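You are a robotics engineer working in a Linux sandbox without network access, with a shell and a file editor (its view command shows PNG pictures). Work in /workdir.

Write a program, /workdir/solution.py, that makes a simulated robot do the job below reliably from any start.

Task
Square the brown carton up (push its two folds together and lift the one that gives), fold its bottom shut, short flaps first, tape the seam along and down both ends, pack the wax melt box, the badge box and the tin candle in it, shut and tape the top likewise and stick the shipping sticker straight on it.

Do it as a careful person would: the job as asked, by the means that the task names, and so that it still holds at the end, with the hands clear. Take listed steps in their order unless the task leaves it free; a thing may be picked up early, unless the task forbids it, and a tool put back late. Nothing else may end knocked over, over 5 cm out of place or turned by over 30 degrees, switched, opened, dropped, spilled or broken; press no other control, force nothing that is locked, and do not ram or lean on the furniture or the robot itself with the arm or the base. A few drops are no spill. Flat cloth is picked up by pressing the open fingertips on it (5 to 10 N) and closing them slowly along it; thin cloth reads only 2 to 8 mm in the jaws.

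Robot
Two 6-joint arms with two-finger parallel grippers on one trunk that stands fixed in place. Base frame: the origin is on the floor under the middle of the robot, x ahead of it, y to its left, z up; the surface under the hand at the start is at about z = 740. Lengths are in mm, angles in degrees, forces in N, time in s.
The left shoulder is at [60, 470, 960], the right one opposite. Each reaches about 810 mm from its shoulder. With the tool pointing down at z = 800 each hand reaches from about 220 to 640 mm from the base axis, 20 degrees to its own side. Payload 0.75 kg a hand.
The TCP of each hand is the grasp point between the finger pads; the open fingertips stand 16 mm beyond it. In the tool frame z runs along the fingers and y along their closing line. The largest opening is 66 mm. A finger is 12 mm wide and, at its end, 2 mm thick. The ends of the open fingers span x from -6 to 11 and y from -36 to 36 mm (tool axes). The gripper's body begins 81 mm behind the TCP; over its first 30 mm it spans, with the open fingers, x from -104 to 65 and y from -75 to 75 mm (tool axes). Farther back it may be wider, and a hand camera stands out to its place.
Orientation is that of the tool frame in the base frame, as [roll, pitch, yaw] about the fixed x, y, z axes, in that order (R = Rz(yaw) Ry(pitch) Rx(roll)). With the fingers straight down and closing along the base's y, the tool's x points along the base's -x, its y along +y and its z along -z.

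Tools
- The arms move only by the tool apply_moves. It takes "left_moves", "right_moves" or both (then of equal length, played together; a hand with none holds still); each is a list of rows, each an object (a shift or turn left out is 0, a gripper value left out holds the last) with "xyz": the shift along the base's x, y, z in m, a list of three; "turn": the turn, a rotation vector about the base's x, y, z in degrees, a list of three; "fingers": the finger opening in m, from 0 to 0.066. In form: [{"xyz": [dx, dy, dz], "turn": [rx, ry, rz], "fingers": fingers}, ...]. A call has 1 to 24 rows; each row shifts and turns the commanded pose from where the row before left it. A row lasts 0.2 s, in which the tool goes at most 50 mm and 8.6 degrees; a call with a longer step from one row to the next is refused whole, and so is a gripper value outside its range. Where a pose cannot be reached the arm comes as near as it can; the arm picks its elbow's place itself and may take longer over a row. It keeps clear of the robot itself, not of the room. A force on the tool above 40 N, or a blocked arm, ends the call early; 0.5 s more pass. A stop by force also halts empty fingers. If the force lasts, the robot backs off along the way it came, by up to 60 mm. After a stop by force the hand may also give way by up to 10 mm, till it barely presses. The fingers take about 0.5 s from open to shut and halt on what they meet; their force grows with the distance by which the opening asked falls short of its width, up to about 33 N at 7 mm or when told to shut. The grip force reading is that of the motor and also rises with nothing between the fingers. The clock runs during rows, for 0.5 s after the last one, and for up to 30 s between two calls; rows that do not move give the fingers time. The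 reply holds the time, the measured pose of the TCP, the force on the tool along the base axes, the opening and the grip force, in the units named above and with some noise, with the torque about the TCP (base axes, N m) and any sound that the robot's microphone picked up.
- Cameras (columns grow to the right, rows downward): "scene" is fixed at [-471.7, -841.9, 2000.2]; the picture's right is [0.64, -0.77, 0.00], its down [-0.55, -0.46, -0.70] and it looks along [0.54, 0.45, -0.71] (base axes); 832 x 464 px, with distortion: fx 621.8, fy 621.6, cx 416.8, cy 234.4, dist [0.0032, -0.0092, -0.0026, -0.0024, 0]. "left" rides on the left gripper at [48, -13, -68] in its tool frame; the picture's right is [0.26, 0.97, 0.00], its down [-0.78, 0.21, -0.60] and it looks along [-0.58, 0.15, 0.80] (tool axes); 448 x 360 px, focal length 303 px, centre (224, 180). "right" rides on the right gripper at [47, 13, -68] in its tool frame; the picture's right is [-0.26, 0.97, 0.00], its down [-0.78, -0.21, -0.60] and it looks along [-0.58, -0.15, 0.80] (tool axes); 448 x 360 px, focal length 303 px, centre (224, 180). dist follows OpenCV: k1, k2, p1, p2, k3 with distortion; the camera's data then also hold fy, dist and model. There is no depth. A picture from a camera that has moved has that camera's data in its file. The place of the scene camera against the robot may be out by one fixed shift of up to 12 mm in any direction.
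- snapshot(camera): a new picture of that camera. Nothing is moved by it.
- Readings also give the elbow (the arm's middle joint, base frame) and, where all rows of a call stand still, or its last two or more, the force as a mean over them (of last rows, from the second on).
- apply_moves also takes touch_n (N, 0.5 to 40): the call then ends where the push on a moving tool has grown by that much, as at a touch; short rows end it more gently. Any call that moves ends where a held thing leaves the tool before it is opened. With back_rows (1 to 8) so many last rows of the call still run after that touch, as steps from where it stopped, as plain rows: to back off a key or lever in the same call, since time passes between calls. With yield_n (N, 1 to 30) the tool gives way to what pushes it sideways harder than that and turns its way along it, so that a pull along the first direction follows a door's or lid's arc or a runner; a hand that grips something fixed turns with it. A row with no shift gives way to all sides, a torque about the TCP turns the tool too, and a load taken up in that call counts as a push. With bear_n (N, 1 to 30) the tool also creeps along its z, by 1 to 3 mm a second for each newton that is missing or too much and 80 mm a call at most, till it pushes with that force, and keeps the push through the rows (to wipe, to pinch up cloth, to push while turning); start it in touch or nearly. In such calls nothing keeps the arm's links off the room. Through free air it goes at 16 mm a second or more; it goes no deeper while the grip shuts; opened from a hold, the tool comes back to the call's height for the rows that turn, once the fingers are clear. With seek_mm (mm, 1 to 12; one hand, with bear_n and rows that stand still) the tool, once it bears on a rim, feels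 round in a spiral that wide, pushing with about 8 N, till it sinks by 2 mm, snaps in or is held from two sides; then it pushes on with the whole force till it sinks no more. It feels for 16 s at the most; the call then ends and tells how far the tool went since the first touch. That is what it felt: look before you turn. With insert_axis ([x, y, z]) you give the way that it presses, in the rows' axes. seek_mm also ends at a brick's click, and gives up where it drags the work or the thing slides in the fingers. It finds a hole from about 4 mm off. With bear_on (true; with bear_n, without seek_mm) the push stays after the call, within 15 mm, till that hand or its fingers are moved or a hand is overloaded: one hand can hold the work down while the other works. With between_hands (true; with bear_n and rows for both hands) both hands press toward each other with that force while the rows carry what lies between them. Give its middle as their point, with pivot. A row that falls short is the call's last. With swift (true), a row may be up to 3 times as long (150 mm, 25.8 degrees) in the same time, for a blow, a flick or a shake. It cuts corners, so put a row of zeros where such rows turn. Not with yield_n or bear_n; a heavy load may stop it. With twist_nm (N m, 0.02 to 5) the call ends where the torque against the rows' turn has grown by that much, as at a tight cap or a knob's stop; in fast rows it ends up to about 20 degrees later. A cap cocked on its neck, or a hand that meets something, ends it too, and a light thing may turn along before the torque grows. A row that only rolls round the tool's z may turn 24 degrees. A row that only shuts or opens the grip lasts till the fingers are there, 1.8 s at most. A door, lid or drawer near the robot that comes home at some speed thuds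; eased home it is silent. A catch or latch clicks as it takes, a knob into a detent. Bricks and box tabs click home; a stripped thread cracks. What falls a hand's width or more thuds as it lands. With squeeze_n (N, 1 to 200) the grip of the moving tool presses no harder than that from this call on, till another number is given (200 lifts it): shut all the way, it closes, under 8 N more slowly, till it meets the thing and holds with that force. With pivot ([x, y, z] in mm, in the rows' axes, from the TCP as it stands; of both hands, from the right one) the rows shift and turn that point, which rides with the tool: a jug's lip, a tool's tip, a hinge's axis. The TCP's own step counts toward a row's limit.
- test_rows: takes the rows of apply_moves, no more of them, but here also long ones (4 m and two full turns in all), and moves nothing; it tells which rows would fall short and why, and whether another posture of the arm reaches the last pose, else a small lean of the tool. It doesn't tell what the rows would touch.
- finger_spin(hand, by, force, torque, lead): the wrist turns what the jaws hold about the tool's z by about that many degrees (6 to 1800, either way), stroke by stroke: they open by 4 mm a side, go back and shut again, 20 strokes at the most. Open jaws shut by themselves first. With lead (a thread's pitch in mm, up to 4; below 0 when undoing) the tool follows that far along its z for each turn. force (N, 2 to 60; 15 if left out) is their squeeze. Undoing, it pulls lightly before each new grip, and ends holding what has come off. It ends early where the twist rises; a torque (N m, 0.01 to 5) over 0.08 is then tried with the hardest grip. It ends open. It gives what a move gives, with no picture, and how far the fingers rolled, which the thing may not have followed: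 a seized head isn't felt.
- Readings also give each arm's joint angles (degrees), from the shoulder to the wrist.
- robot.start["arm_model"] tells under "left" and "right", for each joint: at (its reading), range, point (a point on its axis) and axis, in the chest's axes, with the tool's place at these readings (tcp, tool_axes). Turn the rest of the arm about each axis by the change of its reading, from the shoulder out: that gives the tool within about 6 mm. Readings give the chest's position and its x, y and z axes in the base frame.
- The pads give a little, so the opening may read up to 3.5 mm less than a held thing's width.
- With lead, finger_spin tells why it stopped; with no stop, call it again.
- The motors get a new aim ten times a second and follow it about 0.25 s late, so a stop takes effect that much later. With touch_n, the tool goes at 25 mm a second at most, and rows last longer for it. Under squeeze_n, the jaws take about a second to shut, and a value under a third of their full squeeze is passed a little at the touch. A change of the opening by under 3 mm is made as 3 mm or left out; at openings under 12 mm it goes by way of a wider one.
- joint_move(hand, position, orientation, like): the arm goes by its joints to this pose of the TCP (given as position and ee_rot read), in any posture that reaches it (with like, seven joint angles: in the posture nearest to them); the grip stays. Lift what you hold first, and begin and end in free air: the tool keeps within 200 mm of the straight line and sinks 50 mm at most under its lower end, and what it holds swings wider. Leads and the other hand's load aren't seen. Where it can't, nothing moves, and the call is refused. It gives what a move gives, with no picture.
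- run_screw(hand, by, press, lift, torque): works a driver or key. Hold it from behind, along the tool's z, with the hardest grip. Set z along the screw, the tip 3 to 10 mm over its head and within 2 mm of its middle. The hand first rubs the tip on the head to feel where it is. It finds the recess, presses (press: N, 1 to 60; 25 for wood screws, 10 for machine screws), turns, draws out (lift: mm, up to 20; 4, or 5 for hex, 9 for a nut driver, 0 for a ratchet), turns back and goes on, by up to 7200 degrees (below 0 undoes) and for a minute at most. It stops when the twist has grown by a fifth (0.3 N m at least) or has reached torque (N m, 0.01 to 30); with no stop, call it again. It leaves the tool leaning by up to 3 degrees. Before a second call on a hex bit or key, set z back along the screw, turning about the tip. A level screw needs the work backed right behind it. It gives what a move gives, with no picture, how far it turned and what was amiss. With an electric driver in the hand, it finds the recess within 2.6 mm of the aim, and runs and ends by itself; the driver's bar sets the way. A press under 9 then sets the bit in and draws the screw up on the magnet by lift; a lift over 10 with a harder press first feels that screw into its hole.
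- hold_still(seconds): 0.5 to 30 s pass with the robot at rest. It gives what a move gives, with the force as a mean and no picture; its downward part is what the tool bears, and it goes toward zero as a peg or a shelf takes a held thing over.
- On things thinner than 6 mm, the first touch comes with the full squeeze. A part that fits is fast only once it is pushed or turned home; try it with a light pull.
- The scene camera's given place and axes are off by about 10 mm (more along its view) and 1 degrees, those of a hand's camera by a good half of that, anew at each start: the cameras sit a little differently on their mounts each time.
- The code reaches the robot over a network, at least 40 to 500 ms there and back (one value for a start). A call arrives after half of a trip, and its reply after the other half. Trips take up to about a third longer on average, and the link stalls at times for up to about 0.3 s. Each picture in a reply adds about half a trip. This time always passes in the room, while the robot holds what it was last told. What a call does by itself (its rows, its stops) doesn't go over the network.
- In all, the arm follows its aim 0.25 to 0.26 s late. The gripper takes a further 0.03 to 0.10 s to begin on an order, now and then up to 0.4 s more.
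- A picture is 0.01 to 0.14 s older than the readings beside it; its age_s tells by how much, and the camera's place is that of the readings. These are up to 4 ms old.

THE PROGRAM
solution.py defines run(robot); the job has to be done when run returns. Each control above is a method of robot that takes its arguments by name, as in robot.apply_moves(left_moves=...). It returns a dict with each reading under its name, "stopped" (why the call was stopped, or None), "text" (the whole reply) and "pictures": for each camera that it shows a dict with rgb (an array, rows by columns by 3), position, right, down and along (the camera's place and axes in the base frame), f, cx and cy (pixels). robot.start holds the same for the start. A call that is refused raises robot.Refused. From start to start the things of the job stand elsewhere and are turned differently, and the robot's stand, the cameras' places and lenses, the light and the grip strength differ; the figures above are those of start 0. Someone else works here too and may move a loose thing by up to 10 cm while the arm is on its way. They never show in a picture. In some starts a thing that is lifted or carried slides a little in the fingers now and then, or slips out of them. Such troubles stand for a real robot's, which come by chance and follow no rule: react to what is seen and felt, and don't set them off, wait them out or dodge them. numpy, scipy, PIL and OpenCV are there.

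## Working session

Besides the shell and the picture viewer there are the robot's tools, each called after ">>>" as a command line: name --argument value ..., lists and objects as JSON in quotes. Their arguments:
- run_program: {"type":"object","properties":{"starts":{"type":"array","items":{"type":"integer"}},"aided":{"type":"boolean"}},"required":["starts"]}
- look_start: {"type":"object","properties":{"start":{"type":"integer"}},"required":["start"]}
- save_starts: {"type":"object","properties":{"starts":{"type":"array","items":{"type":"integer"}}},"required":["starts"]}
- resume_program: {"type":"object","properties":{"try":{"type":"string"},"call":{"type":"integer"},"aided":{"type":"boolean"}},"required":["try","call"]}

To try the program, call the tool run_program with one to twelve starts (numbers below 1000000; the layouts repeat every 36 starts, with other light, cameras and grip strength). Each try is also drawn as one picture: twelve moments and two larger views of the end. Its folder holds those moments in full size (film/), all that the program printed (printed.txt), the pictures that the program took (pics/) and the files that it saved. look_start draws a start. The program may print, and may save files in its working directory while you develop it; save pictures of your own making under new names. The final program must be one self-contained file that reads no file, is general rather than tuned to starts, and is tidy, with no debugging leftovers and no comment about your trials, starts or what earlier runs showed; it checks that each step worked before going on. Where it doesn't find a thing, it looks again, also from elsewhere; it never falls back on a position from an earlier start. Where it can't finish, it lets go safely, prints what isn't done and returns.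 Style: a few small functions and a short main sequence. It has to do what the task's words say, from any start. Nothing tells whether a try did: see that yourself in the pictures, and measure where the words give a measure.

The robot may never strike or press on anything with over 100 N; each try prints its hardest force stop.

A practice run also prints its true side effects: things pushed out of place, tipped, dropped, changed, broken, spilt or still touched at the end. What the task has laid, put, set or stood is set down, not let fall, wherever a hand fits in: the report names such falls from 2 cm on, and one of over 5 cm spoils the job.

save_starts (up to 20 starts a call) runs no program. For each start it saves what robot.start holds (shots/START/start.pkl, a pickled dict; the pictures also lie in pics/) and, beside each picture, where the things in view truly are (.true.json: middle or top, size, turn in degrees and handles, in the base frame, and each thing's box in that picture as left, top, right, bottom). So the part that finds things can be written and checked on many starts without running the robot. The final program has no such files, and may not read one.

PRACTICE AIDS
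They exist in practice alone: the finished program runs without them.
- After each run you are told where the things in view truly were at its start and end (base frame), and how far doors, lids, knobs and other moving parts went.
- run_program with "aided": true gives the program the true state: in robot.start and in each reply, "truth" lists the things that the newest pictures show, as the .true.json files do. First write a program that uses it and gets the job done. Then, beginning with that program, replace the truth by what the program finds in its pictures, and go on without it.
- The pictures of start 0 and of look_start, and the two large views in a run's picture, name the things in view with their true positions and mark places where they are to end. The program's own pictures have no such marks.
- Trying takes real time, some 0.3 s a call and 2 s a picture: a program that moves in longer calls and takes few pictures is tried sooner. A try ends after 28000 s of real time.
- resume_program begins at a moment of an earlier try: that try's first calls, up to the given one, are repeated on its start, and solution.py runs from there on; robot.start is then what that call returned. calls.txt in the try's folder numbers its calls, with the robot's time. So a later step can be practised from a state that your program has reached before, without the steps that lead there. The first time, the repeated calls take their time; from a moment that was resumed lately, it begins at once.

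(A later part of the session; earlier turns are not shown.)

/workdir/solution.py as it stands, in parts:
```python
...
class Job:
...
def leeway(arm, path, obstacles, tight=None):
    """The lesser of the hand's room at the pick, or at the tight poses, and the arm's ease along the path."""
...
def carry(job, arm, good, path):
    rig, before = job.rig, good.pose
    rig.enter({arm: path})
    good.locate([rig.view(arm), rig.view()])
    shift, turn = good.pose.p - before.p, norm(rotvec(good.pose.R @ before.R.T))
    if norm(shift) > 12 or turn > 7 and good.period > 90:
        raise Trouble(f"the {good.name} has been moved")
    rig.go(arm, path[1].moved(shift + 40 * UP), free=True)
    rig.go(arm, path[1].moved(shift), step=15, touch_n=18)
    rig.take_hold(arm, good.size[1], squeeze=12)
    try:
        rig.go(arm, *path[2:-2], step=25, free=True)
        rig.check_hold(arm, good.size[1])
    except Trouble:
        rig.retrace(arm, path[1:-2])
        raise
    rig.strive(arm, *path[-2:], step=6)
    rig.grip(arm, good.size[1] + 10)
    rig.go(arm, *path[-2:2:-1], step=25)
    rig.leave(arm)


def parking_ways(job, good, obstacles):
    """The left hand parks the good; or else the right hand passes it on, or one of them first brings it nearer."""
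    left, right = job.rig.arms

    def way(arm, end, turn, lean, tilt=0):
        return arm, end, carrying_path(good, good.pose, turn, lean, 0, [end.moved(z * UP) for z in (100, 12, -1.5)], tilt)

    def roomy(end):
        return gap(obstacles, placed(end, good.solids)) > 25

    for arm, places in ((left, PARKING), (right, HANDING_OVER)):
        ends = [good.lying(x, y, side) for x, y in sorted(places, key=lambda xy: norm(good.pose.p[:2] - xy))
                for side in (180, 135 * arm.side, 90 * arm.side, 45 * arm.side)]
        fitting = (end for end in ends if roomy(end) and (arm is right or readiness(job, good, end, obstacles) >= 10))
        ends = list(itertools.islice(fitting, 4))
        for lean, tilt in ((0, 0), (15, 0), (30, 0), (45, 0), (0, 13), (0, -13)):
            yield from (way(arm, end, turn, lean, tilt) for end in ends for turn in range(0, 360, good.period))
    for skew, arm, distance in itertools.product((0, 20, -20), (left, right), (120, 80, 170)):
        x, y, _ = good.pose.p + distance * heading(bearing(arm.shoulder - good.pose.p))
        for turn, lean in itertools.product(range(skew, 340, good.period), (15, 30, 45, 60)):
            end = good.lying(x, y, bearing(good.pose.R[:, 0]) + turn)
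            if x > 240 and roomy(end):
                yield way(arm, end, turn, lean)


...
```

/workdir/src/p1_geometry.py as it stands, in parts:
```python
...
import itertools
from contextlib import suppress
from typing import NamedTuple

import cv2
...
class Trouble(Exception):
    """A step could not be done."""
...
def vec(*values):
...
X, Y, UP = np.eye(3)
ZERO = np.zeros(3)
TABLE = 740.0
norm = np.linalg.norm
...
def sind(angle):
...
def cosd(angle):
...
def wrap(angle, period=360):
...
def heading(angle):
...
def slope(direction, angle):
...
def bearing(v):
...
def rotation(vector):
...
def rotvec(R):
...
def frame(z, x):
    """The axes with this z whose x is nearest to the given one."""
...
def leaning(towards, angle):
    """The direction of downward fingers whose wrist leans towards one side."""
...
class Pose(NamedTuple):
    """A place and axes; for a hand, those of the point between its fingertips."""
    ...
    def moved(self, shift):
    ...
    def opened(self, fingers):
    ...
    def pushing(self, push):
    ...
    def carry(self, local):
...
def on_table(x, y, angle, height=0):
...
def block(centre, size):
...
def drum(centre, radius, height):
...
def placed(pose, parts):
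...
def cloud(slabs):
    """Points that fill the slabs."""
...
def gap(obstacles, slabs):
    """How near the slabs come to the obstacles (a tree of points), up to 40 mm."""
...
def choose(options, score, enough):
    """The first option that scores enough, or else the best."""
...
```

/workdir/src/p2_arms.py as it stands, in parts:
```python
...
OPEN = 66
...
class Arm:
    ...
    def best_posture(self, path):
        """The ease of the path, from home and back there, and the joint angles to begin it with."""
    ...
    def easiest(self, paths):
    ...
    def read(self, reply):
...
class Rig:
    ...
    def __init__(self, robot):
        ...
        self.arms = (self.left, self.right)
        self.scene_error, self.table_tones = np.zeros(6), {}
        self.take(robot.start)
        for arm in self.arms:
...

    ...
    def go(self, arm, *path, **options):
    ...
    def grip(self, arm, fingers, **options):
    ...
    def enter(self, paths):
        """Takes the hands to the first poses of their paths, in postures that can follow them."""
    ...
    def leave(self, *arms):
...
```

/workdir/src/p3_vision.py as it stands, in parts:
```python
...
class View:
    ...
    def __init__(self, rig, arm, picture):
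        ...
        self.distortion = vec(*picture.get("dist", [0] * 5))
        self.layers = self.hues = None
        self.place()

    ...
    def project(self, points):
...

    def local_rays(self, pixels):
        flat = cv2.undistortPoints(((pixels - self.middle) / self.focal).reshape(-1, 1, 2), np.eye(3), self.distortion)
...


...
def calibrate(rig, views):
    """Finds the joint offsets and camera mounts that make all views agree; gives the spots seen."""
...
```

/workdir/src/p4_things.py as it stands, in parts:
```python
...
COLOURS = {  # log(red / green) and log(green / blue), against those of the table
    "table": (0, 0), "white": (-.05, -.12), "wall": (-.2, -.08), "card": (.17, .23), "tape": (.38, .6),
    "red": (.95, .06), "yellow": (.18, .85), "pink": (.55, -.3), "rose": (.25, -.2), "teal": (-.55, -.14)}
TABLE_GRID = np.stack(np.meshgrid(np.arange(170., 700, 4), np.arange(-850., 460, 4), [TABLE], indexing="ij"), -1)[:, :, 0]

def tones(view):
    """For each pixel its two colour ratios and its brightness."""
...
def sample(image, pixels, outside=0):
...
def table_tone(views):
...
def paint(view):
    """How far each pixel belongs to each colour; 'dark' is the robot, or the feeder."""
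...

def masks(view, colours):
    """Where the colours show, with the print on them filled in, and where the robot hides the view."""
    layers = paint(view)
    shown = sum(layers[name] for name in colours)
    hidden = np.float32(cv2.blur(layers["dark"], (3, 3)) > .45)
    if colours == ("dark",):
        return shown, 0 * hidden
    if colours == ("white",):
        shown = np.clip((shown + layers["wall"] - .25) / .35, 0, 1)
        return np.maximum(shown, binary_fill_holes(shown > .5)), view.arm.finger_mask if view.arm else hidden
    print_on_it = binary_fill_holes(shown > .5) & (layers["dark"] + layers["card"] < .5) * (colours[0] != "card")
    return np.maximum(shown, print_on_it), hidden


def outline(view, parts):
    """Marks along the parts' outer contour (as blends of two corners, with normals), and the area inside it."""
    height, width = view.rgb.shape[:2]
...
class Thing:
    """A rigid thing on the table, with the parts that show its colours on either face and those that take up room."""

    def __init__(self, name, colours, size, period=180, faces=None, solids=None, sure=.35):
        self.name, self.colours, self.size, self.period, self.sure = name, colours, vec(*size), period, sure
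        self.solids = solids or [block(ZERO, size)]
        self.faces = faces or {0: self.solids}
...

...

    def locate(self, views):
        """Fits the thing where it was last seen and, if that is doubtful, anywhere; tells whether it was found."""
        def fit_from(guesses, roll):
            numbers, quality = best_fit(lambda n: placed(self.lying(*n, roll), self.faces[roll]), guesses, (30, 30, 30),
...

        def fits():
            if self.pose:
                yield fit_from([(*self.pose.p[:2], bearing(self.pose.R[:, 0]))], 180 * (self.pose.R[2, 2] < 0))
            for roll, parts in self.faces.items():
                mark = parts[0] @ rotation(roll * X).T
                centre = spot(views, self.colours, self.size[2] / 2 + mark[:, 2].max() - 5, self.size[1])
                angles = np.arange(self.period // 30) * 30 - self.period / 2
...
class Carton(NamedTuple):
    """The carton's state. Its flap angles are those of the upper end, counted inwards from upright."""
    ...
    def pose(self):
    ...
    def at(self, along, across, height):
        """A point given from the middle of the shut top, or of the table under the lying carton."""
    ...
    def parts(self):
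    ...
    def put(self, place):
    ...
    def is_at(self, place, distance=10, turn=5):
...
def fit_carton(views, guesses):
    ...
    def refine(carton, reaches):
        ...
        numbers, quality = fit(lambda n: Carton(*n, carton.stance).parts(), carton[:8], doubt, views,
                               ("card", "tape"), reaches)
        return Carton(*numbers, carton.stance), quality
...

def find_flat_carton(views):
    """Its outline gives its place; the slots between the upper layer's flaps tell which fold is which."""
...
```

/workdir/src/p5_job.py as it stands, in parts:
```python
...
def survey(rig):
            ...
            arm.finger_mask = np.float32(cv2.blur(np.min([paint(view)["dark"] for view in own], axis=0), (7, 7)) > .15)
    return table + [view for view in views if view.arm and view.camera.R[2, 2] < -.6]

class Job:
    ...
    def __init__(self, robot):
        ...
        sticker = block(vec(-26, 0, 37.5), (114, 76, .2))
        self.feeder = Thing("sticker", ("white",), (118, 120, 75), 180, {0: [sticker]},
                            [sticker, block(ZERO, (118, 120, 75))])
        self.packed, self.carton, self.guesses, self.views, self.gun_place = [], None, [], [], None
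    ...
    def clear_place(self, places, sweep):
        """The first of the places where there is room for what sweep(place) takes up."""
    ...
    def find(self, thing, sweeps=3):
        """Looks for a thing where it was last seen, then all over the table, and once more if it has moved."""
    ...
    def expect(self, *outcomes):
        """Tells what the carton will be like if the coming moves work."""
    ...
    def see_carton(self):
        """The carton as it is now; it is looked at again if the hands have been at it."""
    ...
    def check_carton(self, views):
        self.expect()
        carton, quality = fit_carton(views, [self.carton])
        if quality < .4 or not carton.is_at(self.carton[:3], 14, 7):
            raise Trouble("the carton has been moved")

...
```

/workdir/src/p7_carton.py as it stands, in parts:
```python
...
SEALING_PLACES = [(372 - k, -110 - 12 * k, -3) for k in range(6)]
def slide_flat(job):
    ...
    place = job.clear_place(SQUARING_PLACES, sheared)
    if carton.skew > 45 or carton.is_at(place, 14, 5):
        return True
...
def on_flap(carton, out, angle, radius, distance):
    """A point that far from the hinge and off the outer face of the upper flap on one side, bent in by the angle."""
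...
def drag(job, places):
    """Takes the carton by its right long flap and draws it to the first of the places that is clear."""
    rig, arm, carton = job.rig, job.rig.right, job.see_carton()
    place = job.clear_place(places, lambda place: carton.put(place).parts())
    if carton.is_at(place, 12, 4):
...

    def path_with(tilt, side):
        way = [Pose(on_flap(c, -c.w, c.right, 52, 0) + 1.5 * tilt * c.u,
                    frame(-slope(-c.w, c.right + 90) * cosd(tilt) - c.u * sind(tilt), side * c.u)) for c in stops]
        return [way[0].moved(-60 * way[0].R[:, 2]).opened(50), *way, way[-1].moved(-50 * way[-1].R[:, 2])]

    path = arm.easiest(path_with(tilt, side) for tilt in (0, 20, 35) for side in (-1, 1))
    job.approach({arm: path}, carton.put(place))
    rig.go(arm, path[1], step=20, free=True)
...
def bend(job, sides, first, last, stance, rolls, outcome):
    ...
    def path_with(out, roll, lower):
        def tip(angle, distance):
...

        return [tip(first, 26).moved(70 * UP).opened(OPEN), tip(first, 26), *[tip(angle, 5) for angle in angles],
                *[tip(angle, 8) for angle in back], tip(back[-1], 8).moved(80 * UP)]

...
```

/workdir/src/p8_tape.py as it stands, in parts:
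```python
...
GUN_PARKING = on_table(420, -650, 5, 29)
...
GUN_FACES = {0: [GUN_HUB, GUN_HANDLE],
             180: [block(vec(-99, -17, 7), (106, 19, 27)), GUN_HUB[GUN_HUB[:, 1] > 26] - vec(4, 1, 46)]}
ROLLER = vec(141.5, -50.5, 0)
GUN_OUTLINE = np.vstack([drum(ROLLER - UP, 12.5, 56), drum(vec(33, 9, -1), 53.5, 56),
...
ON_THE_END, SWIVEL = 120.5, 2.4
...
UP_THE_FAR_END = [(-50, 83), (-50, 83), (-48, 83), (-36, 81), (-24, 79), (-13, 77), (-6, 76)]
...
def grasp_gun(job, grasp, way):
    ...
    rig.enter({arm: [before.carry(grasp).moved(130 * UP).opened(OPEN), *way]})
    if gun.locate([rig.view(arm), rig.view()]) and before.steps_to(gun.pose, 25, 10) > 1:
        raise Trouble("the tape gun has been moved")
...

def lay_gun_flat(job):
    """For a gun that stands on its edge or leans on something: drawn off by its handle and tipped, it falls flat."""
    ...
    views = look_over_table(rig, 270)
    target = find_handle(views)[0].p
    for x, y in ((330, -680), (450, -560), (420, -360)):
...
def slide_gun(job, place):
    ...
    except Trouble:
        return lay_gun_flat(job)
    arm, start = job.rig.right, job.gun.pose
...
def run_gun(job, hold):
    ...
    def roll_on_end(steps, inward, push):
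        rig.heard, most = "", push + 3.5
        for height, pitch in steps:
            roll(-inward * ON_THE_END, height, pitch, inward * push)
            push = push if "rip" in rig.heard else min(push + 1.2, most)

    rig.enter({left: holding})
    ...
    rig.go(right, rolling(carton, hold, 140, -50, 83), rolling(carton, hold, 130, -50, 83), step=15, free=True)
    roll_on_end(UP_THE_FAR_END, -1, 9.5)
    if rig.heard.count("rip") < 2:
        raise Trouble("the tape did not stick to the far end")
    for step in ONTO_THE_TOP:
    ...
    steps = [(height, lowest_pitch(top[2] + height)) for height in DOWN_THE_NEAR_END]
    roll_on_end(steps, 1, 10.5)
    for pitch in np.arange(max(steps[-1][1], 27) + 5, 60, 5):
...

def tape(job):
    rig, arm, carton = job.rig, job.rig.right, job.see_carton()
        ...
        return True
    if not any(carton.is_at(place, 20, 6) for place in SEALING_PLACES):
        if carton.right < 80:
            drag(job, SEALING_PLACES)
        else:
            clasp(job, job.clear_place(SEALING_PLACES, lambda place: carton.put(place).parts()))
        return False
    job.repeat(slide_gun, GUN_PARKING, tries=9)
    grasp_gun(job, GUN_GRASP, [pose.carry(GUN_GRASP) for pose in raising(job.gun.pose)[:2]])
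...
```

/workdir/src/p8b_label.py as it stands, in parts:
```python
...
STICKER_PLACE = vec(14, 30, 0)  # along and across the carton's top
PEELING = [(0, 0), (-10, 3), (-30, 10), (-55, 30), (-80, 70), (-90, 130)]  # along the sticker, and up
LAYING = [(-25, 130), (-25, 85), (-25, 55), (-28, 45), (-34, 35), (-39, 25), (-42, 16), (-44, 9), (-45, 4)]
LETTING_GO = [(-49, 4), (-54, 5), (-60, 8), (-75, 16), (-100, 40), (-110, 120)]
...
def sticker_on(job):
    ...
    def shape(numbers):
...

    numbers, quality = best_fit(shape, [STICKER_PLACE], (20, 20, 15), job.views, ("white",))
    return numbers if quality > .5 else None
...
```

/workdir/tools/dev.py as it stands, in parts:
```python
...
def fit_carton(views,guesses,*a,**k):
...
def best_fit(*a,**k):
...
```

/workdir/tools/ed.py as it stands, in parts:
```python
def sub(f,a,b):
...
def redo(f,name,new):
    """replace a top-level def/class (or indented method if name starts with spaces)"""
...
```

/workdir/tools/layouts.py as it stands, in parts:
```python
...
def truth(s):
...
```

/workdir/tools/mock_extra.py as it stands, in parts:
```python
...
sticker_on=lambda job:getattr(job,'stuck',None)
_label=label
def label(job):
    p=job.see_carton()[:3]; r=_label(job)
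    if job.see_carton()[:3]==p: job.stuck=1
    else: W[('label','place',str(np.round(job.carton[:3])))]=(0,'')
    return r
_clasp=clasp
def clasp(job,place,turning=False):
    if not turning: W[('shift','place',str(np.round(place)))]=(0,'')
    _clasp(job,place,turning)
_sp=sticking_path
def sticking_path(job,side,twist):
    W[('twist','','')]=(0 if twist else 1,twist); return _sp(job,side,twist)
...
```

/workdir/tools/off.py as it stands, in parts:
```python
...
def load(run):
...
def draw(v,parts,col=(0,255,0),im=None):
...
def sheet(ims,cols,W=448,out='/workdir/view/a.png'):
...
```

```bash
cd /workdir; W=165 tools/st 089_start17 shut_top . | sed -n '/\[56[89]\]/,/\[601\]/p' | grep -v -E "strive" | sed 's/ uz [-0-9.]* vz [-0-9.]*//' | head -40; grep -E "^ *57[2-7]" runs/089_start17/calls.txt | cut -c1-200; for r in 085_start16 085_start33 089_start13 089_start15; do W=165 tools/st $r shut_top . | grep -A2 check_carton | tail -2; done
```

```text
## [569] see_carton upright 374.9 -115.2 -3.5 93.1 flaps -41 88 -40 88 q 0.91 | true 375.5 -112.5 792.3 az 175.8 th 87 ft=-38 fb=90 rt=88 bt=-39 bb=
[570] jump l 337 220 1030 q 13 -7 119 62 70 78
[571] jump r 361 -400 1029 q -19 -6 117 50 91 64
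[572] enter l 382.3 18.7 939.2 e -0.9 -0.1 -1.6 F -3 1 0 P 0 0 0  op 65.5 q 38 23 96 71 48 81
[572] enter r 365.0 -250.4 940.8 e -1.7 -1.2 0.0 F 0 0 1 P 0 0 0  op 65.9 q 9 1 128 66 61 61
## [575] check_carton upright 375.0 -112.2 -3.4 92.7 flaps -42 88 -40 88 q 0.78 | true 375.5 -112.5 792.3 az 175.8 th 87 ft=-38 fb=90 rt=88 rb=90 bt=
[576] bend l 397.8 27.8 881.8 e 14.6 8.9 11.0 F -4 16 14 P 0 0 0  op 33.8 q 36 30 99 81 45 67
[576] bend r 380.0 -265.6 875.9 e 13.3 -16.4 5.1 F -3 -16 15 P 0 0 0  op 0.0 q 7 12 131 74 56 45
## TROUBLE a hand has landed on the carton
[589] jump l 351 189 1066 q 13 -6 128 93 69 45
[591] jump r 346 -374 1061 q -22 -15 132 70 88 62
## [593] see_carton upright 384.5 -106.6 -4.4 92.8 flaps -34 88 -40 88 q 0.87 | true 384.5 -104.2 792.2 az 175.0 th 87 ft=-39 fb=90 rt=88 bt=-39 lt=
[594] jump r 356 -401 1030 q 14 -10 103 -1 88 8
[595] enter r 458.8 -246.7 924.0 e -2.0 -0.7 -3.8 F -5 -1 0 P 0 0 0  op 50.0 q 13 41 64 37 104 6
## [597] check_carton upright 384.1 -104.5 -4.7 92.7 flaps -38 88 -39 88 q 0.61 | true 384.5 -104.2 792.3 az 175.0 th 87 ft=-39 fb=90 rt=88 rb=90 bt=
[598] drag r 431.1 -214.1 888.5 e 2.5 1.9 1.5 F 5 2 -3 P 0 0 0  op 50.0 q 17 39 74 39 95 4
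[599] take_hold r 429.7 -215.6 886.8 e 1.1 0.4 -0.2 F 5 2 0 P 0 0 0  op 2.5 q 17 39 75 38 95 4
[600] drag r 246.5 -156.1 887.7 e 0.1 -0.2 0.8 F 0 1 0 P 0 0 0  op 2.5 q 45 -5 145 90 25 14
[601] drag r 246.8 -157.0 886.9 e 0.5 -1.0 -0.1 F 0 0 0 P 0 0 0  op 40.5 q 45 -5 145 90 25 15
572 1116.1 s apply_moves
573 1116.5 s snapshot
574 1117.1 s snapshot
575 1117.7 s snapshot
576 1121.2 s apply_moves
577 1122.5 s apply_moves
[524] bend l 374.7 13.0 873.0 e 0.3 -3.0 1.3 F 0 0 2 P 0 0 0  op 41.2 q 41 30 100 78 41 70
[524] bend r 357.5 -251.0 871.8 e 0.1 0.1 0.0 F 1 0 1 P 0 0 0  op 0.0 q 10 10 135 73 52 47
[527] bend l 378.1 25.7 868.9 e 0.6 -1.2 0.3 F 0 0 1 P 0 0 0  op 36.1 q 39 29 104 85 42 57
[527] bend r 365.8 -243.0 868.1 e 2.1 0.3 -0.5 F 0 0 1 P 0 0 0  op 0.0 q 10 14 133 79 56 38
[671] bend l 379.0 -23.1 870.1 e 2.7 0.9 -1.1 F 1 0 0 P 0 0 0  op 18.5 q 46 34 93 74 38 71
[671] bend r 362.0 -291.2 870.0 e 0.8 0.6 -1.2 F 0 0 1 P 0 0 0  op 0.0 q 0 12 132 72 61 42
[672] bend l 379.0 28.4 867.2 e 0.8 0.1 0.3 F 0 0 0 P 0 0 0  op 19.8 q 39 30 104 85 44 60
[672] bend r 363.2 -241.8 866.6 e 1.5 1.3 -0.2 F 0 0 1 P 0 0 0  op 0.0 q 9 15 133 82 57 38
```

```bash
cd /workdir; cat > /tmp/e.py <<'E'
exec(open('/workdir/tools/off.py').read())
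rig,V,T=load('089_start15')
c=Carton(327.3,-108,0.9,93,-41,0,-38,0,'upright')
vs=[v for v in V if v.n in (433,434,444,446,447)]
print([v.n for v in vs])
ims=[draw(v,c.parts()) for v in vs[2:]+vs[:1]]
def sg(v):
    s,h=masks(v,('card','tape')); return np.uint8(np.dstack([h*120,s*255,s*255]))
ims+=[sg(v) for v in vs[2:]+vs[:1]]
sheet(ims,4,480)
E
python3 /tmp/e.py
```

```text
[433, 434, 444, 446, 447]
```

View /workdir/view/a.png

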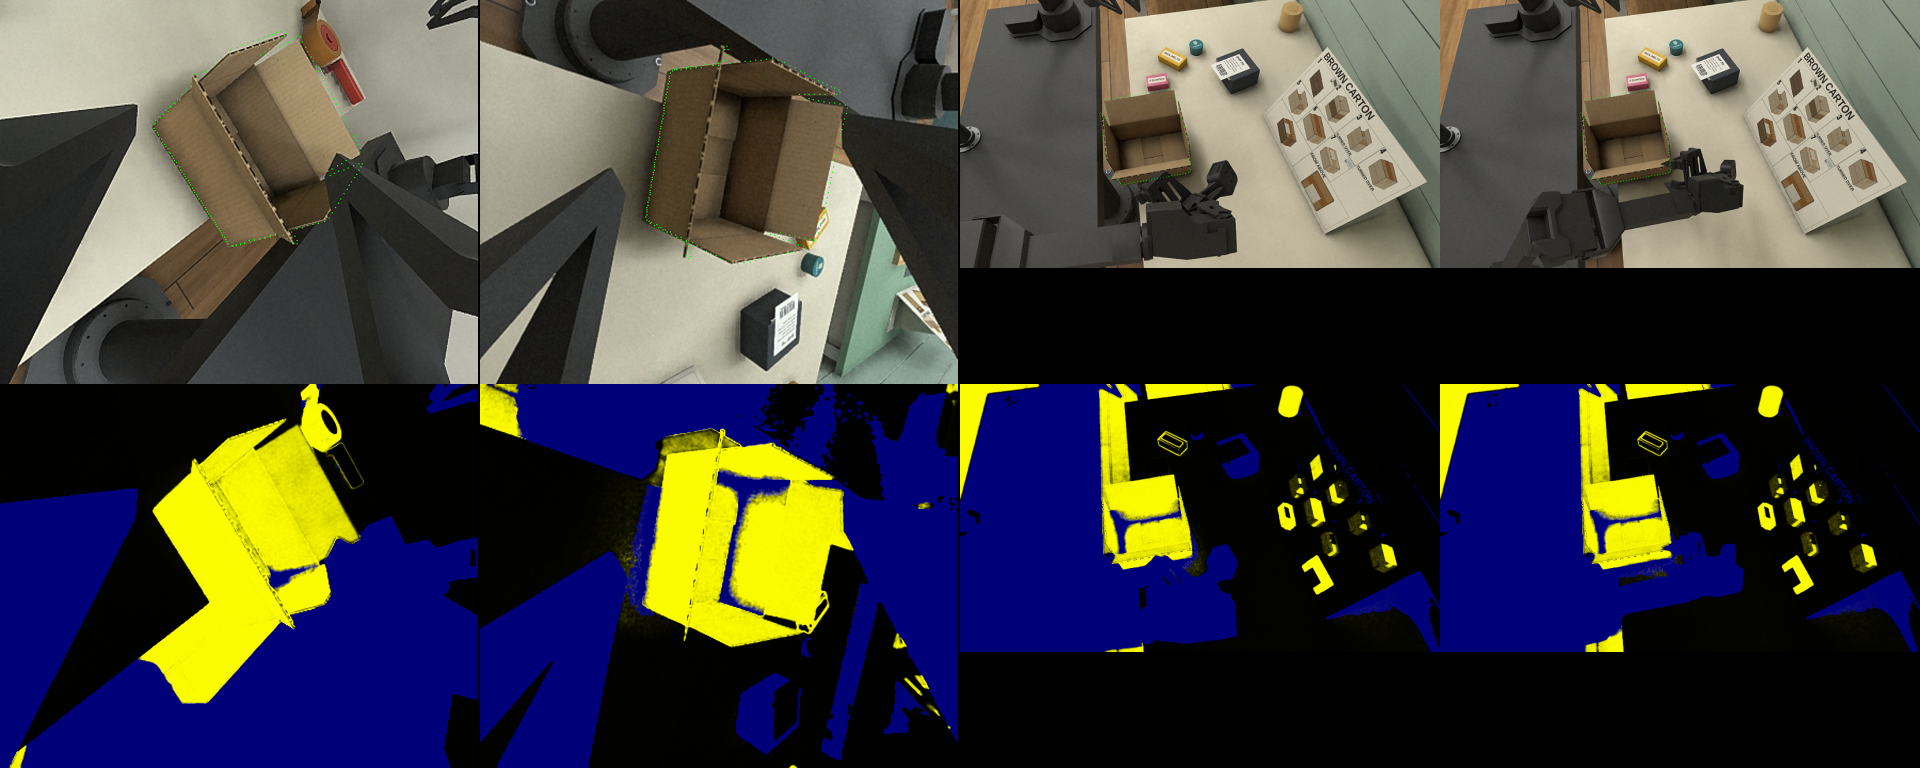

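```bash
cd /workdir; nproc; free -g | head -2; cat runs/089_start3/printed.txt | tail -3; cat runs/089_start1/printed.txt | tail -3; tail -2 runs/089_start1/log.txt | cut -c1-200; cat > /tmp/e.py <<'E'
import resource
exec(open('/workdir/tools/off.py').read())
rss=lambda:resource.getrusage(0).ru_maxrss//1024
d='/workdir/runs/089_start1'
rig,V,T=load('089_start1'); print(len(V),rss()); t=time.process_time()
calibrate(rig,V); print('cal',rss(),time.process_time()-t)
for arm in (None,*rig.arms):
    own=[v for v in V if v.arm is arm]; rig.table_tones[arm]=table_tone(own)
    if arm: arm.finger_mask = np.float32(cv2.blur(np.min([paint(view)["dark"] for view in own], axis=0), (7, 7)) > .15)
print('paint',rss(),time.process_time()-t)
views=V[-5:]+[v for v in V[:-5] if v.arm and v.camera.R[2,2]<-.6]; print(len(views))
g=Thing("tape gun", ("red",), (306, 125, 58), 360, GUN_FACES, sure=.52); g.locate(views); print('gun',rss(),time.process_time()-t)
find_flat_carton(views); print('carton',rss(),time.process_time()-t)
E
python3 /tmp/e.py
```

```text
2
               total        used        free      shared  buff/cache   available
Mem:               3           0           3           0           0           3
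  ## [40] find_everything tape gun 559.7 -531.3 -4.4 8.2 | true ([553.0, -530.0, 769.0], -5.0, 0)
  ## [40] find_everything sticker 492.0 198.9 20.9 9.3 | true ([490.0, 198.0, 777.0], -69.0, 0)
21 110
cal 203 7.6437192849999995
paint 471 9.124311444
7
gun 549 11.122291622
carton 549 15.566963144
```

```bash
cd /workdir; cp -r src /tmp/src_089; cat tools/ed.py
cat > /tmp/ed1.py <<'E'
exec(open('/workdir/tools/ed.py').read())
sub('p1','from contextlib import suppress\n','from contextlib import suppress\nfrom functools import lru_cache\n')
sub('p3','        self.layers = self.hues = None\n','')
sub('p3','''    def local_rays(self, pixels):''','''    def short_of(self, x):
        """Which pixels look down past the table's level at less than that x."""
        normal = vec(self.camera.p[2] - TABLE, 0, x - self.camera.p[0]) @ self.camera.R
        rows, columns = np.ogrid[:self.rgb.shape[0], :self.rgb.shape[1]]
        right, down = (columns - self.middle[0]) / self.focal[0], (rows - self.middle[1]) / self.focal[1]
        return right * normal[0] + down * normal[1] + normal[2] < 0

    def local_rays(self, pixels):''')
redo('p4','paint','''@lru_cache(maxsize=12)
def paint(view):
    """How far each pixel belongs to each colour, and how warm, light and dark (as the robot and the feeder) it is."""
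    tone = np.float32(tones(view) - view.rig.table_tones[view.arm])
    far = np.stack([norm(tone[..., :2] - np.float32(colour), axis=-1) for colour in COLOURS.values()])
    share = np.exp((far.min(0) - far) / .06)
    layers = dict(zip(COLOURS, share / share.sum(0)))
    grey = layers["table"] + layers["white"] + layers["wall"]
    dark = np.clip((-.5 - .7 * (1 - grey) - tone[..., 2]) / .35, 0, 1)
    return dict(layers, dark=dark, light=tone[..., 2], warmth=tone[..., 0] + tone[..., 1])
''')
redo('p4','masks','''def masks(view, colours):
    """Where the colours show, with the print on them filled in, and where the robot or the floor spoils the view."""
    layers = paint(view)
    dark, hidden = layers["dark"], np.float32(cv2.blur(layers["dark"], (3, 3)) > .45)
    if "dark" in colours:
        return dark, 0 * hidden
    shown = sum(layers[name] for name in colours) * (1 - dark)
    if "table" in colours:
        return shown, hidden
    if "card" in colours:
        return shown, np.maximum(hidden, view.short_of(view.rig.table_front))
    if "white" in colours:
        shown = np.clip((shown - .25) / .35, 0, 1)
        return np.maximum(shown, binary_fill_holes(shown > .5)), view.arm.finger_mask if view.arm else hidden
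    return np.maximum(shown, binary_fill_holes(shown > .5) & (dark + layers["card"] * (1 - dark) < .5)), hidden
''')
redo('p4','spot','''def votes(views, colours, height):
    """For each place of the grid, at that height, the share of the views that show the colours there."""
    total, counts = 0, .5
    for view in views:
        shown, hidden = masks(view, colours)
        pixels = view.project(TABLE_GRID + height * UP)
        open_view = sample(hidden, pixels, 1) < .3
        total, counts = total + open_view * sample(shown, pixels), counts + open_view
    return np.float32(total / counts)


def spot(views, colours, height, size):
    """The place over the table where most views show the colours; a sticker must also have dark around it."""
    def score(colours):
        return cv2.GaussianBlur(votes(views, colours, height) ** 2, (0, 0), size / 12, borderType=cv2.BORDER_CONSTANT)

    total = score(colours) * (score(("dark",)) if "white" in colours else 1)
    return TABLE_GRID[np.unravel_index(np.argmax(total), total.shape)]


def table_edges(views):
    """The x of the table's front edge and the y of its left one, as far as the grid goes."""
    seen, x, y = votes(views, ("table",), 0) > .4, TABLE_GRID[:, 0, 0], TABLE_GRID[0, :, 1]
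    return x[np.argmax(seen[:, y > -100].mean(1) > .25)], y[::-1][np.argmax(seen[x > 300].mean(0)[::-1] > .25)]
''')
sub('p2','self.scene_error, self.table_tones = np.zeros(6), {}','self.scene_error, self.table_tones, self.table_front, self.table_left = np.zeros(6), {}, None, None')
sub('p5','''    return table + [view for view in views if view.arm and view.camera.R[2, 2] < -.6]''','''    table += [view for view in views if view.arm and view.camera.R[2, 2] < -.6]
    rig.table_front, rig.table_left = table_edges(table)
    return table''')
sub('p5','Thing("sticker", ("white",),','Thing("sticker", WHITE,')
sub('p8b','job.views, ("white",))','job.views, WHITE)')
sub('p4','TABLE_GRID = ','WHITE, CARD = ("white", "wall"), ("card", "tape")\nTABLE_GRID = ')
sub('p4','''                               ("card", "tape"), reaches)''','''                               CARD, reaches)''')
sub('p6','''    paint(view)
    shown = cv2.medianBlur(sum(view.hues[name] for name in good.colours), 5) > .5''','''    shown = cv2.medianBlur(sum(paint(view)[name] for name in good.colours), 5) > .5''')
E
python3 /tmp/ed1.py
cat > /tmp/e.py <<'E'
import resource
exec(open('/workdir/tools/off.py').read())
for r in sorted(glob.glob('/workdir/runs/08[259]_*/shots.pkl')):
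    r=r.split('/')[-2]
    rig,V,T=load(r); V=[v for v in V if 'survey' in v.by or 'find_leaflet' in v.by]
    if len(V)<15 or not np.any(rig.table_tones[None]): continue
    views=V[-5:]+[v for v in V[:-5] if v.arm and v.camera.R[2,2]<-.6]
    print(r,len(views),table_edges(views),resource.getrusage(0).ru_maxrss//1024)
E
python3 /tmp/e.py
```

```text
def sub(f,a,b):
    import glob
    f=glob.glob(f'/workdir/src/{f}_*.py')[0] if '/' not in f else f
    s=open(f).read(); assert s.count(a)==1,(f,a[:60],s.count(a)); open(f,'w').write(s.replace(a,b))
def redo(f,name,new):
    """replace a top-level def/class (or indented method if name starts with spaces)"""
    import glob,re
    f=glob.glob(f'/workdir/src/{f}_*.py')[0] if '/' not in f else f
    L=open(f).read().split('\n'); ind=len(name)-len(name.lstrip()); pre=' '*ind
    i=[k for k,l in enumerate(L) if l.startswith((pre+'def '+name.strip()+'(',pre+'class '+name.strip()))]; assert len(i)==1,(f,name,i); i=i[0]; j=i+1
    while j<len(L) and (not L[j].strip() or len(L[j])-len(L[j].lstrip())>ind): j+=1
    while not L[j-1].strip(): j-=1
    open(f,'w').write('\n'.join(L[:i]+(new.strip('\n').split('\n') if new else [])+L[j+(0 if new else 2-ind//4):]))
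082_start0 8 (np.float64(186.0), np.float64(458.0)) 227
082_start13 11 (np.float64(190.0), np.float64(418.0)) 320
082_start16 9 (np.float64(190.0), np.float64(458.0)) 336
082_start3 8 (np.float64(190.0), np.float64(458.0)) 336
082_start33 10 (np.float64(266.0), np.float64(458.0)) 409
082_start8 7 (np.float64(194.0), np.float64(418.0)) 409
085_start0 8 (np.float64(190.0), np.float64(458.0)) 477
085_start15 7 (np.float64(274.0), np.float64(458.0)) 477
085_start16 8 (np.float64(190.0), np.float64(458.0)) 477
085_start24 7 (np.float64(190.0), np.float64(418.0)) 477
085_start3 8 (np.float64(190.0), np.float64(458.0)) 477
085_start33 10 (np.float64(266.0), np.float64(458.0)) 477
085_start8 8 (np.float64(190.0), np.float64(454.0)) 477
089_start13 10 (np.float64(190.0), np.float64(418.0)) 477
089_start15 7 (np.float64(274.0), np.float64(458.0)) 477
089_start17 7 (np.float64(190.0), np.float64(458.0)) 477
089_start34 8 (np.float64(270.0), np.float64(418.0)) 477
089_start36 10 (np.float64(190.0), np.float64(458.0)) 477
089_start38 8 (np.float64(214.0), np.float64(458.0)) 477
```

```bash
cd /workdir; cat > /tmp/e.py <<'E'
exec(open('/workdir/tools/off.py').read())
ROLL=drum(ZERO,53.5,50)@rotation(90*X).T
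cases=[]
for r,lo,hi in (('089_start36',120,128),('089_start36',129,137),('089_start38',121,129),('089_start38',130,138),('087_start24',177,186),('088_start24',368,378)):
    rig,V,T=load(r); rig.table_front=190; vs=[v for v in V if lo<=v.n<=hi]; t=[v.truth['red tape gun'] for v in vs if 'red tape gun' in v.truth][0]
    roll=vec(*t['centre'])+33*heading(t['yaw'])
    out=[]
    for name,colours,parts in (('rt',('red','tape'),[block(vec(-130,0,-30),(106,28,22)),ROLL]),('r',('red','pink'),[block(vec(-130,0,-30),(106,28,22))]),('rtc',('red','tape','card'),[block(vec(-130,0,-30),(106,28,22)),ROLL])):
        c=spot(vs,('red',),30,40)
        g=[(*(c+130*heading(a))[:2],a) for a in range(0,360,30)]
        n,q=best_fit(lambda n:placed(on_table(*n,57),parts),g,(30,30,30),vs,colours)
        out.append(f"{name} {n[:2]-roll[:2]} {wrap(n[2]-t['yaw']):.0f} q {q:.2f}")
    s=spot(vs,('tape',),100,50)
    print(r,[v.n for v in vs],' | '.join(out),'spot',(c-t['handles'][0])[:2],(s-roll)[:2])
E
python3 /tmp/e.py
```

```text
089_start36 [121, 123, 125, 127, 128] rt [ 42.1 -28.4] 2 q 0.35 | r [-159.2  149.4] -179 q 0.51 | rtc [ 42.5 -30.9] 1 q 0.29 spot [ 39. -30.] [16.9 -8.5]
089_start36 [130, 132, 134, 136, 137] rt [ 50.4 -26.6] 5 q 0.26 | r [-173.   159.2] -178 q 0.76 | rtc [ 6.1 -0.5] 0 q 0.51 spot [ 31. -26.] [16.9 -8.5]
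089_start38 [122, 124, 126, 128, 129] rt [3.1 1.8] -1 q 0.41 | r [ 181.8 -187.4] 178 q 0.58 | rtc [ 7.1 -6. ] -0 q 0.59 spot [-5.  6.] [ 20.3 -20.3]
089_start38 [131, 133, 135, 137, 138] rt [ 0.8 -5.7] 2 q 0.30 | r [13.4  9.4] -6 q 0.56 | rtc [ 5.6 -6.8] 1 q 0.58 spot [ 7. -2.] [ 16.3 -12.3]
087_start24 [177, 180, 181] rt [-3.7  0.1] -1 q 0.57 | r [14.  40.8] -17 q 0.79 | rtc [-14.5 -64.9] 13 q 0.21 spot [14. -5.] [  5.2 -34.4]
088_start24 [368, 370, 372, 374, 376, 377] rt [-12.8  39.4] -1 q 0.35 | r [ 8.2 26.5] -7 q 0.75 | rtc [-3.2 10.2] -1 q 0.60 spot [-11.  42.] [  1.8 -12.8]
```

```bash
cd /workdir; grep -h -E "## \[[0-9]+\] [a-z_]+ sticker " runs/08[259]*/log.txt | sed -E 's/.*\] ([a-z_]+) sticker (NOT FOUND|\S+ \S+ \S+) ([0-9. ]+)\|.*/\1 \3/' | tr '\n' ';'; echo; grep -h -E "## sticker" runs/08[59]*/log.txt | cut -c1-110 | head -12
cat > /tmp/ed2.py <<'E'
exec(open('/workdir/tools/ed.py').read())
# things
sub('p4','''    def __init__(self, name, colours, size, period=180, faces=None, solids=None, sure=.35):
        self.name, self.colours, self.size, self.period, self.sure = name, colours, vec(*size), period, sure
''','''    def __init__(self, name, colours, size, period=180, faces=None, solids=None, sure=.35, also=()):
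        self.name, self.size, self.period, self.sure = name, vec(*size), period, sure
        self.own_colours, self.colours = colours, colours + also
''')
sub('p4','''    def locate(self, views):
        """Fits the thing where it was last seen and, if that is doubtful, anywhere; tells whether it was found."""
''','''    def locate(self, views, same_face=False):
        """Fits the thing where it was last seen and, if that is doubtful, anywhere; tells whether it was found."""
        face = self.pose and 180 * (self.pose.R[2, 2] < 0)

''')
sub('p4','''bearing(self.pose.R[:, 0]))], 180 * (self.pose.R[2, 2] < 0))
            for roll, parts in self.faces.items():
                mark = parts[0] @ rotation(roll * X).T
                centre = spot(views, self.colours,''','''bearing(self.pose.R[:, 0]))], face)
            for roll in [face] if same_face else self.faces:
                mark = self.faces[roll][0] @ rotation(roll * X).T
                centre = spot(views, self.own_colours,''')
sub('p5','360, GUN_FACES, sure=.52)','360, GUN_FACES, sure=.52, also=("pink",))')
sub('p5','''        carton, quality = fit_carton(views, [self.carton])
        if quality < .4 or not carton.is_at(self.carton[:3], 14, 7):
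''','''        carton, quality = place_carton(views, self.carton)
        if quality < .35 or not carton.is_at(self.carton[:3], 14, 7):
''')
sub('p4','''def find_flat_carton(views):''','''def place_carton(views, carton):
    """The same for a carton that can only have been shifted."""
    place, quality = best_fit(lambda n: carton.put(n).parts(), [carton[:3]], (25, 25, 15), views, CARD)
    return carton.put(place), quality


def find_flat_carton(views):''')
# goods
sub('p6','''    shift, turn = good.pose.p - before.p, norm(rotvec(good.pose.R @ before.R.T))
    if norm(shift) > 12 or turn > 7 and good.period > 90:''','''    shift, turn = good.pose.p - before.p, wrap(rotvec(good.pose.R @ before.R.T)[2], good.period)
    if norm(shift) > 12 or abs(turn) > 7 and good.period > 90:''')
sub('p6','''        return gap(obstacles, placed(end, good.solids)) > 25
''','''        on_top = end.p[0] > job.rig.table_front + 35 and end.p[1] < job.rig.table_left - 35
        return on_top and gap(obstacles, placed(end, good.solids)) > 25
''')
sub('p6','if x > 240 and roomy(end):','if roomy(end):')
# flaps
sub('p7','''        return [tip(first, 26).moved(70 * UP).opened(OPEN), tip(first, 26), *[tip(angle, 5) for angle in angles],
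''','''        above = tip(first, 26).moved(70 * slope(out, min(first, 0) + 90)).opened(OPEN)
        return [above, tip(first, 26), *[tip(angle, 5) for angle in angles],
''')
sub('p7','carton.is_at(place, 14, 5):','carton.is_at(place, 14, 7.5):')
# gun
sub('p8','gun.locate([rig.view(arm), rig.view()]) and','gun.locate([rig.view(arm), rig.view()], same_face=True) and')
redo('p8','find_handle','')
redo('p8','lay_gun_flat','''def topple_gun(job):
    """For a gun that has come to stand on its edge: a push at the top of its roll lays it flat."""
    rig, arm, obstacles = job.rig, job.rig.right, job.obstacles()
    gun = Thing("tape gun", ("red",), (306, 50, 114), 360, {0: GUN_ON_EDGE}, sure=.2, also=("tape",))
    job.find(gun)

    def path_with(way, lean, side):
        axes = rotation(lean * Y) @ frame(-UP, side * Y)
        return [gun.pose.carry(Pose(vec(0, way * across, up), axes)).opened(OPEN)
                for across, up in ((-65, 130), (-65, 28), (35, 28), (35, 130))]

    def score(path):
        fallen = 1.4 * path[2].p - .4 * path[1].p - 55 * UP
        return min(leeway(arm, path, obstacles, path[1:3]), gap(obstacles, [block(fallen, (110, 110, 58))]),
                   fallen[0] - rig.table_front - 30)

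    first = 1 if gun.pose.R[:, 1] @ (GUN_PARKING.p - gun.pose.p) > 0 else -1
    path = choose(itertools.starmap(path_with, itertools.product((first, -first), (0, 20, -20), (1, -1))), score, 8)
    rig.enter({arm: path})
    rig.go(arm, *path[1:], step=15, touch_n=18)
    rig.leave(arm)
''')
sub('p8','return lay_gun_flat(job)','return topple_gun(job)')
sub('p8','ROLLER = vec(','GUN_ON_EDGE = [block(vec(-130, 0, -30), (106, 28, 22)), drum(ZERO, 53.5, 50) @ rotation(90 * X)]\nROLLER = vec(')
sub('p8','''        rig.heard, most = "", push + 3.5
        for height, pitch in steps:
            roll(-inward * ON_THE_END, height, pitch, inward * push)
            push = push if "rip" in rig.heard else min(push + 1.2, most)
''','''        rips, most = rig.heard.count("rip"), push + 3.5
        for height, pitch in steps:
            roll(-inward * ON_THE_END, height, pitch, inward * push)
            push = push if rig.heard.count("rip") > rips else min(push + 1.2, most)
''')
sub('p8','''    roll_on_end(UP_THE_FAR_END, -1, 9.5)
    if rig.heard.count("rip") < 2:
        raise''','''    rig.heard = ""
    for push in (9.5, 12, 14):
        if rig.heard.count("rip") < 2:
            roll_on_end(UP_THE_FAR_END, -1, push)
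    if "rip" not in rig.heard:
        raise''')
sub('p8','''    roll_on_end(steps, 1, 10.5)''','''    rig.heard = ""
    roll_on_end(steps, 1, 10.5)''')
E
python3 /tmp/ed2.py; sed -n '/^def topple/,/^def turn_gun/p' src/p8_tape.py | tail -8
```

```text
find_everything 7.8 ;find_everything 8.9 ;find_everything 9.0 ;find_everything 9.1 ;find_everything 9.0 ;find_everything 8.6 ;find_everything 9.2 ;find_everything 8.6 ;find_everything 9.1 ;find 8.6 ;find_everything 8.6 ;find_everything 8.3 ;find_everything 8.3 ;find 8.3 ;find_everything 9.6 ;find_everything 9.3 ;find_everything 9.2 ;look_at 8.6 ;find_everything 8.8 ;look_at 7.9 ;look_at 0.2 0.1 ;find 0.2 0.4 ;find 0.6 0.7 ;find 0.1 0.3 ;look_at 0.3 0.3 ;find 0.0 0.2 ;find 0.2 0.3 ;find 0.2 0.3 ;look_at 0.5 0.4 ;find 0.4 0.3 ;find 0.6 1.1 ;find 0.4 0.1 ;look_at 0.3 0.4 ;find 0.2 0.3 ;find 0.1 0.8 ;find 0.3 0.6 ;find_everything 8.2 ;look_at 7.0 ;look_at 3.2 3.6 ;look_at 0.8 4.7 ;look_at 0.6 2.3 ;find 1.9 2.8 ;find 3.8 3.9 ;look_at 3.0 3.6 ;find_everything 8.8 ;find_everything 9.0 ;find_everything 8.3 ;find_everything 8.4 ;find_everything 9.4 ;
  ## sticker None q 0.00 true ('81 346 -30', -94, 0)
  ## sticker [16.7 29.6 -1.6] q 0.89 true ('17 27 0', -92, 0)
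  ## sticker None q 0.00 true ('164 407 -30', -87, 0)
  ## sticker [16.7 33.  -0.8] q 0.91 true ('17 32 0', -91, 0)
  ## sticker None q 0.00 true ('125 154 -30', -82, 0)
  ## sticker [14.1 29.2 -1.5] q 0.88 true ('14 32 0', -91, 0)
  ## sticker None q 0.00 true ('13 440 -30', -31, 0)
  ## sticker None q 0.00 true ('-259 250 160', -118, 101)
  ## sticker None q 0.00 true ('-259 250 160', -118, 101)
  ## sticker None q 0.00 true ('-259 250 160', -118, 101)
  ## sticker None q 0.00 true ('-259 250 160', -118, 101)
  ## sticker None q 0.00 true ('-182 434 -30', -49, 0)
    first = 1 if gun.pose.R[:, 1] @ (GUN_PARKING.p - gun.pose.p) > 0 else -1
    path = choose(itertools.starmap(path_with, itertools.product((first, -first), (0, 20, -20), (1, -1))), score, 8)
    rig.enter({arm: path})
    rig.go(arm, *path[1:], step=15, touch_n=18)
    rig.leave(arm)


def turn_gun_over(job):
```

```bash
cd /workdir; cat > /tmp/ed3.py <<'E'
exec(open('/workdir/tools/ed.py').read())
sub('p5','''[sticker, block(ZERO, (118, 120, 75))])''','''[sticker, block(ZERO, (118, 120, 75))], sure=.55)''')
sub('p7','''    """Takes the carton by its right long flap and draws it to the first of the places that is clear."""
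    rig, arm, carton = job.rig, job.rig.right, job.see_carton()
''','''    """Takes the carton by a long flap and draws it to the first of the places that is clear."""
    rig, carton = job.rig, job.see_carton()
''')
sub('p7','''    def path_with(tilt, side):
        way = [Pose(on_flap(c, -c.w, c.right, 52, 0) + 1.5 * tilt * c.u,
                    frame(-slope(-c.w, c.right + 90) * cosd(tilt) - c.u * sind(tilt), side * c.u)) for c in stops]
        return [way[0].moved(-60 * way[0].R[:, 2]).opened(50), *way, way[-1].moved(-50 * way[-1].R[:, 2])]

    path = arm.easiest(path_with(tilt, side) for tilt in (0, 20, 35) for side in (-1, 1))
''','''    def way_with(arm, flap, tilt, side):
        fold = carton.left if flap > 0 else carton.right
        way = [Pose(on_flap(c, flap * c.w, fold, 52, 0) + 1.5 * tilt * c.u,
                    frame(-slope(flap * c.w, fold + 90) * cosd(tilt) - c.u * sind(tilt), side * c.u)) for c in stops]
        return arm, [way[0].moved(-60 * way[0].R[:, 2]).opened(30 if fold > 30 else 50), *way,
                     way[-1].moved(-50 * way[-1].R[:, 2])]

    ways = (way_with(arm, flap, tilt, side) for arm in rig.arms[::-1] for flap in (-1, 1)
            for tilt in (0, 20, 35) for side in (-1, 1))
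    arm, path = choose(ways, lambda way: way[0].best_posture(way[1])[0] + 8 * (way[0] is rig.right), 12)
''')
redo('p8b','sticking_path','''def peeling_path(feeder, grasp, twist):
    peel = [feeder.carry(Pose(vec(along * cosd(twist) ** 1.5 - 71, 0, 37.5 + up), np.eye(3))).carry(grasp)
            for along, up in PEELING]
    before = peel[0].moved(-45 * peel[0].R[:, 2])
    return [before.moved(110 * UP).opened(OPEN), before.opened(30), *peel]


def laying_path(carton, grasp):
    return [Pose(carton.at(*STICKER_PLACE + (along, 0, up)), carton.pose.R @ rotation(7 * Y)).carry(grasp)
            for along, up in LAYING + LETTING_GO]


def pressing_path(carton):
    presses = [Pose(carton.at(*STICKER_PLACE + (along, 0, 1)), frame(leaning(-carton.w, 25), carton.w))
               for along in (26, 0, -22, -42, 40)]
    return [presses[0].moved(100 * UP - 110 * carton.w).opened(OPEN), *presses]


def peel_sticker(job):
    """The left fingers take the sticker's free end, straight on or over a corner; gives their grasp on it."""
    rig, arm, obstacles = job.rig, job.rig.left, cKDTree(cloud(job.carton.parts()))
    job.find(job.feeder)

    def way_with(twist, side):
        grasp = Pose(-np.clip(twist, -26, 26) * Y, rotation(twist * slope(X, 65)) @ frame(slope(X, -25), side * Y))
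        return grasp, peeling_path(job.feeder.pose, grasp, twist) + laying_path(job.carton, grasp)

    grasp, path = choose((way_with(twist, side) for twist in sorted(range(-72, 73, 12), key=abs) for side in (1, -1)),
                         lambda way: leeway(arm, way[1], obstacles, way[1][1:7]), 12)
    rig.enter({arm: path})
    rig.go(arm, path[1], free=True)
    rig.go(arm, path[2], step=10, free=True)
    rig.grip(arm, 0, squeeze_n=12)
    rig.go(arm, *path[3:3 + len(PEELING)], step=12, free=True)
    return grasp


def lay_sticker(job, grasp):
    """The left hand lays it down, and draws back from under its end while the right fingertips press it on."""
    rig, (left, right) = job.rig, job.rig.arms
    rig.enter({right: pressing_path(job.carton)})
    carton, quality = place_carton([rig.view(), rig.view(right)], job.carton)
    if quality > .5 and not carton.is_at(job.carton[:3], 8, 4):
        job.carton = carton
    job.expect()
    path, (_, *presses) = laying_path(job.carton, grasp), pressing_path(job.carton)
    rig.go(left, path[0], free=True)
    rig.go(left, *path[1:len(LAYING)], step=6)
    rig.go(right, presses[0].moved(40 * UP).opened(20), free=True)
    for k, press in enumerate(presses):
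        rig.go(right, press.moved(12 * UP), press.pushing(-10 * UP), step=6)
        if k == 1:
            rig.grip(left, 10)
            rig.go(left, *path[len(LAYING):-1], step=6)
            rig.go(left, path[-1])
        rig.go(right, press.moved(12 * UP), step=6)
    rig.go(right, presses[-1].moved(100 * UP))
    rig.leave(left, right)
''')
redo('p8b','label','''def label(job):
    job.see_carton()
    place = sticker_on(job)
    if place is None:
        if is_in_sealing_place(job):
            lay_sticker(job, peel_sticker(job))
        return False
    if abs(wrap(place[2], 90)) > 8:
        raise Trouble("the sticker is on, but askew")
    return True
''')
sub('p8','''    if not any(carton.is_at(place, 20, 6) for place in SEALING_PLACES):
        if carton.right < 80:
            drag(job, SEALING_PLACES)
        else:
            clasp(job, job.clear_place(SEALING_PLACES, lambda place: carton.put(place).parts()))
        return False
''','''    if not is_in_sealing_place(job, 20, 6):
        return False
''')
sub('p8','''def tape(job):''','''def is_in_sealing_place(job, distance, turn):
    """Tells whether the carton stands where it can be sealed; if not, it is taken there."""
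    carton = job.carton
    if any(carton.is_at(place, distance, turn) for place in SEALING_PLACES):
        return True
    if carton.right < 80:
        drag(job, SEALING_PLACES)
    else:
        clasp(job, job.clear_place(SEALING_PLACES, lambda place: carton.put(place).parts()))


def tape(job):''')
sub('p8b','if is_in_sealing_place(job):','if is_in_sealing_place(job, 35, 15):')
E
python3 /tmp/ed3.py; cat tools/mock_extra.py; cat tools/mockall
```

```text
look=lambda *a,**k:[]
see_hold=lambda job:slipped(0,SWIVEL)
seam_is_taped=lambda job,c:np.array([job.carton.stance=="inverted"])
is_taped=lambda job:min(job.carton.left,job.carton.right)>80
is_packed=lambda job,good:True
Job.find=lambda s,t,**k:None
def _see(s):
    if s.guesses: s.carton,s.guesses=s.guesses[0],[]
    return s.carton
Job.see_carton=_see
sticker_on=lambda job:getattr(job,'stuck',None)
_label=label
def label(job):
    p=job.see_carton()[:3]; r=_label(job)
    if job.see_carton()[:3]==p: job.stuck=1
    else: W[('label','place',str(np.round(job.carton[:3])))]=(0,'')
    return r
_clasp=clasp
def clasp(job,place,turning=False):
    if not turning: W[('shift','place',str(np.round(place)))]=(0,'')
    _clasp(job,place,turning)
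_sp=sticking_path
def sticking_path(job,side,twist):
    W[('twist','','')]=(0 if twist else 1,twist); return _sp(job,side,twist)
_bend=bend
def bend(job,sides,first,last,*a):
    if last<100: return _bend(job,sides,first,last,*a)
    P=job.carton.parts(); tree=cKDTree(np.vstack([p[0]+np.array(list(itertools.product(np.linspace(0,1,70),np.linspace(0,1,25),(0,1))))@(p[[4,2,1]]-p[0]) for p in (P[1],P[7])])); mv=job.rig.move
    def move(paths,**k):
        for arm,path in paths.items():
            for p in path:
                H=np.vstack([h[0]+np.array(list(itertools.product(*[np.linspace(0,1,14)]*3)))@(h[[4,2,1]]-h[0]) for h in placed(p,HAND_PARTS[4:])])
                note(('short '+job.carton.stance,arm.name[0],'rail'),tree.query(H,distance_upper_bound=40)[0].min())
        mv(paths,**k)
    job.rig.move=move; _bend(job,sides,first,last,*a); job.rig.move=mv
#!/bin/bash
cd /workdir; (python3 tools/mock.py "$@" $(seq 0 17) > /tmp/m1.txt 2>&1 &  python3 tools/mock.py "$@" $(seq 18 35) > /tmp/m2.txt 2>&1; wait); cat /tmp/m1.txt /tmp/m2.txt | grep -v '^[0-9]* [0-9]*s$' | tr -s ' ' | tr -d '.'
```

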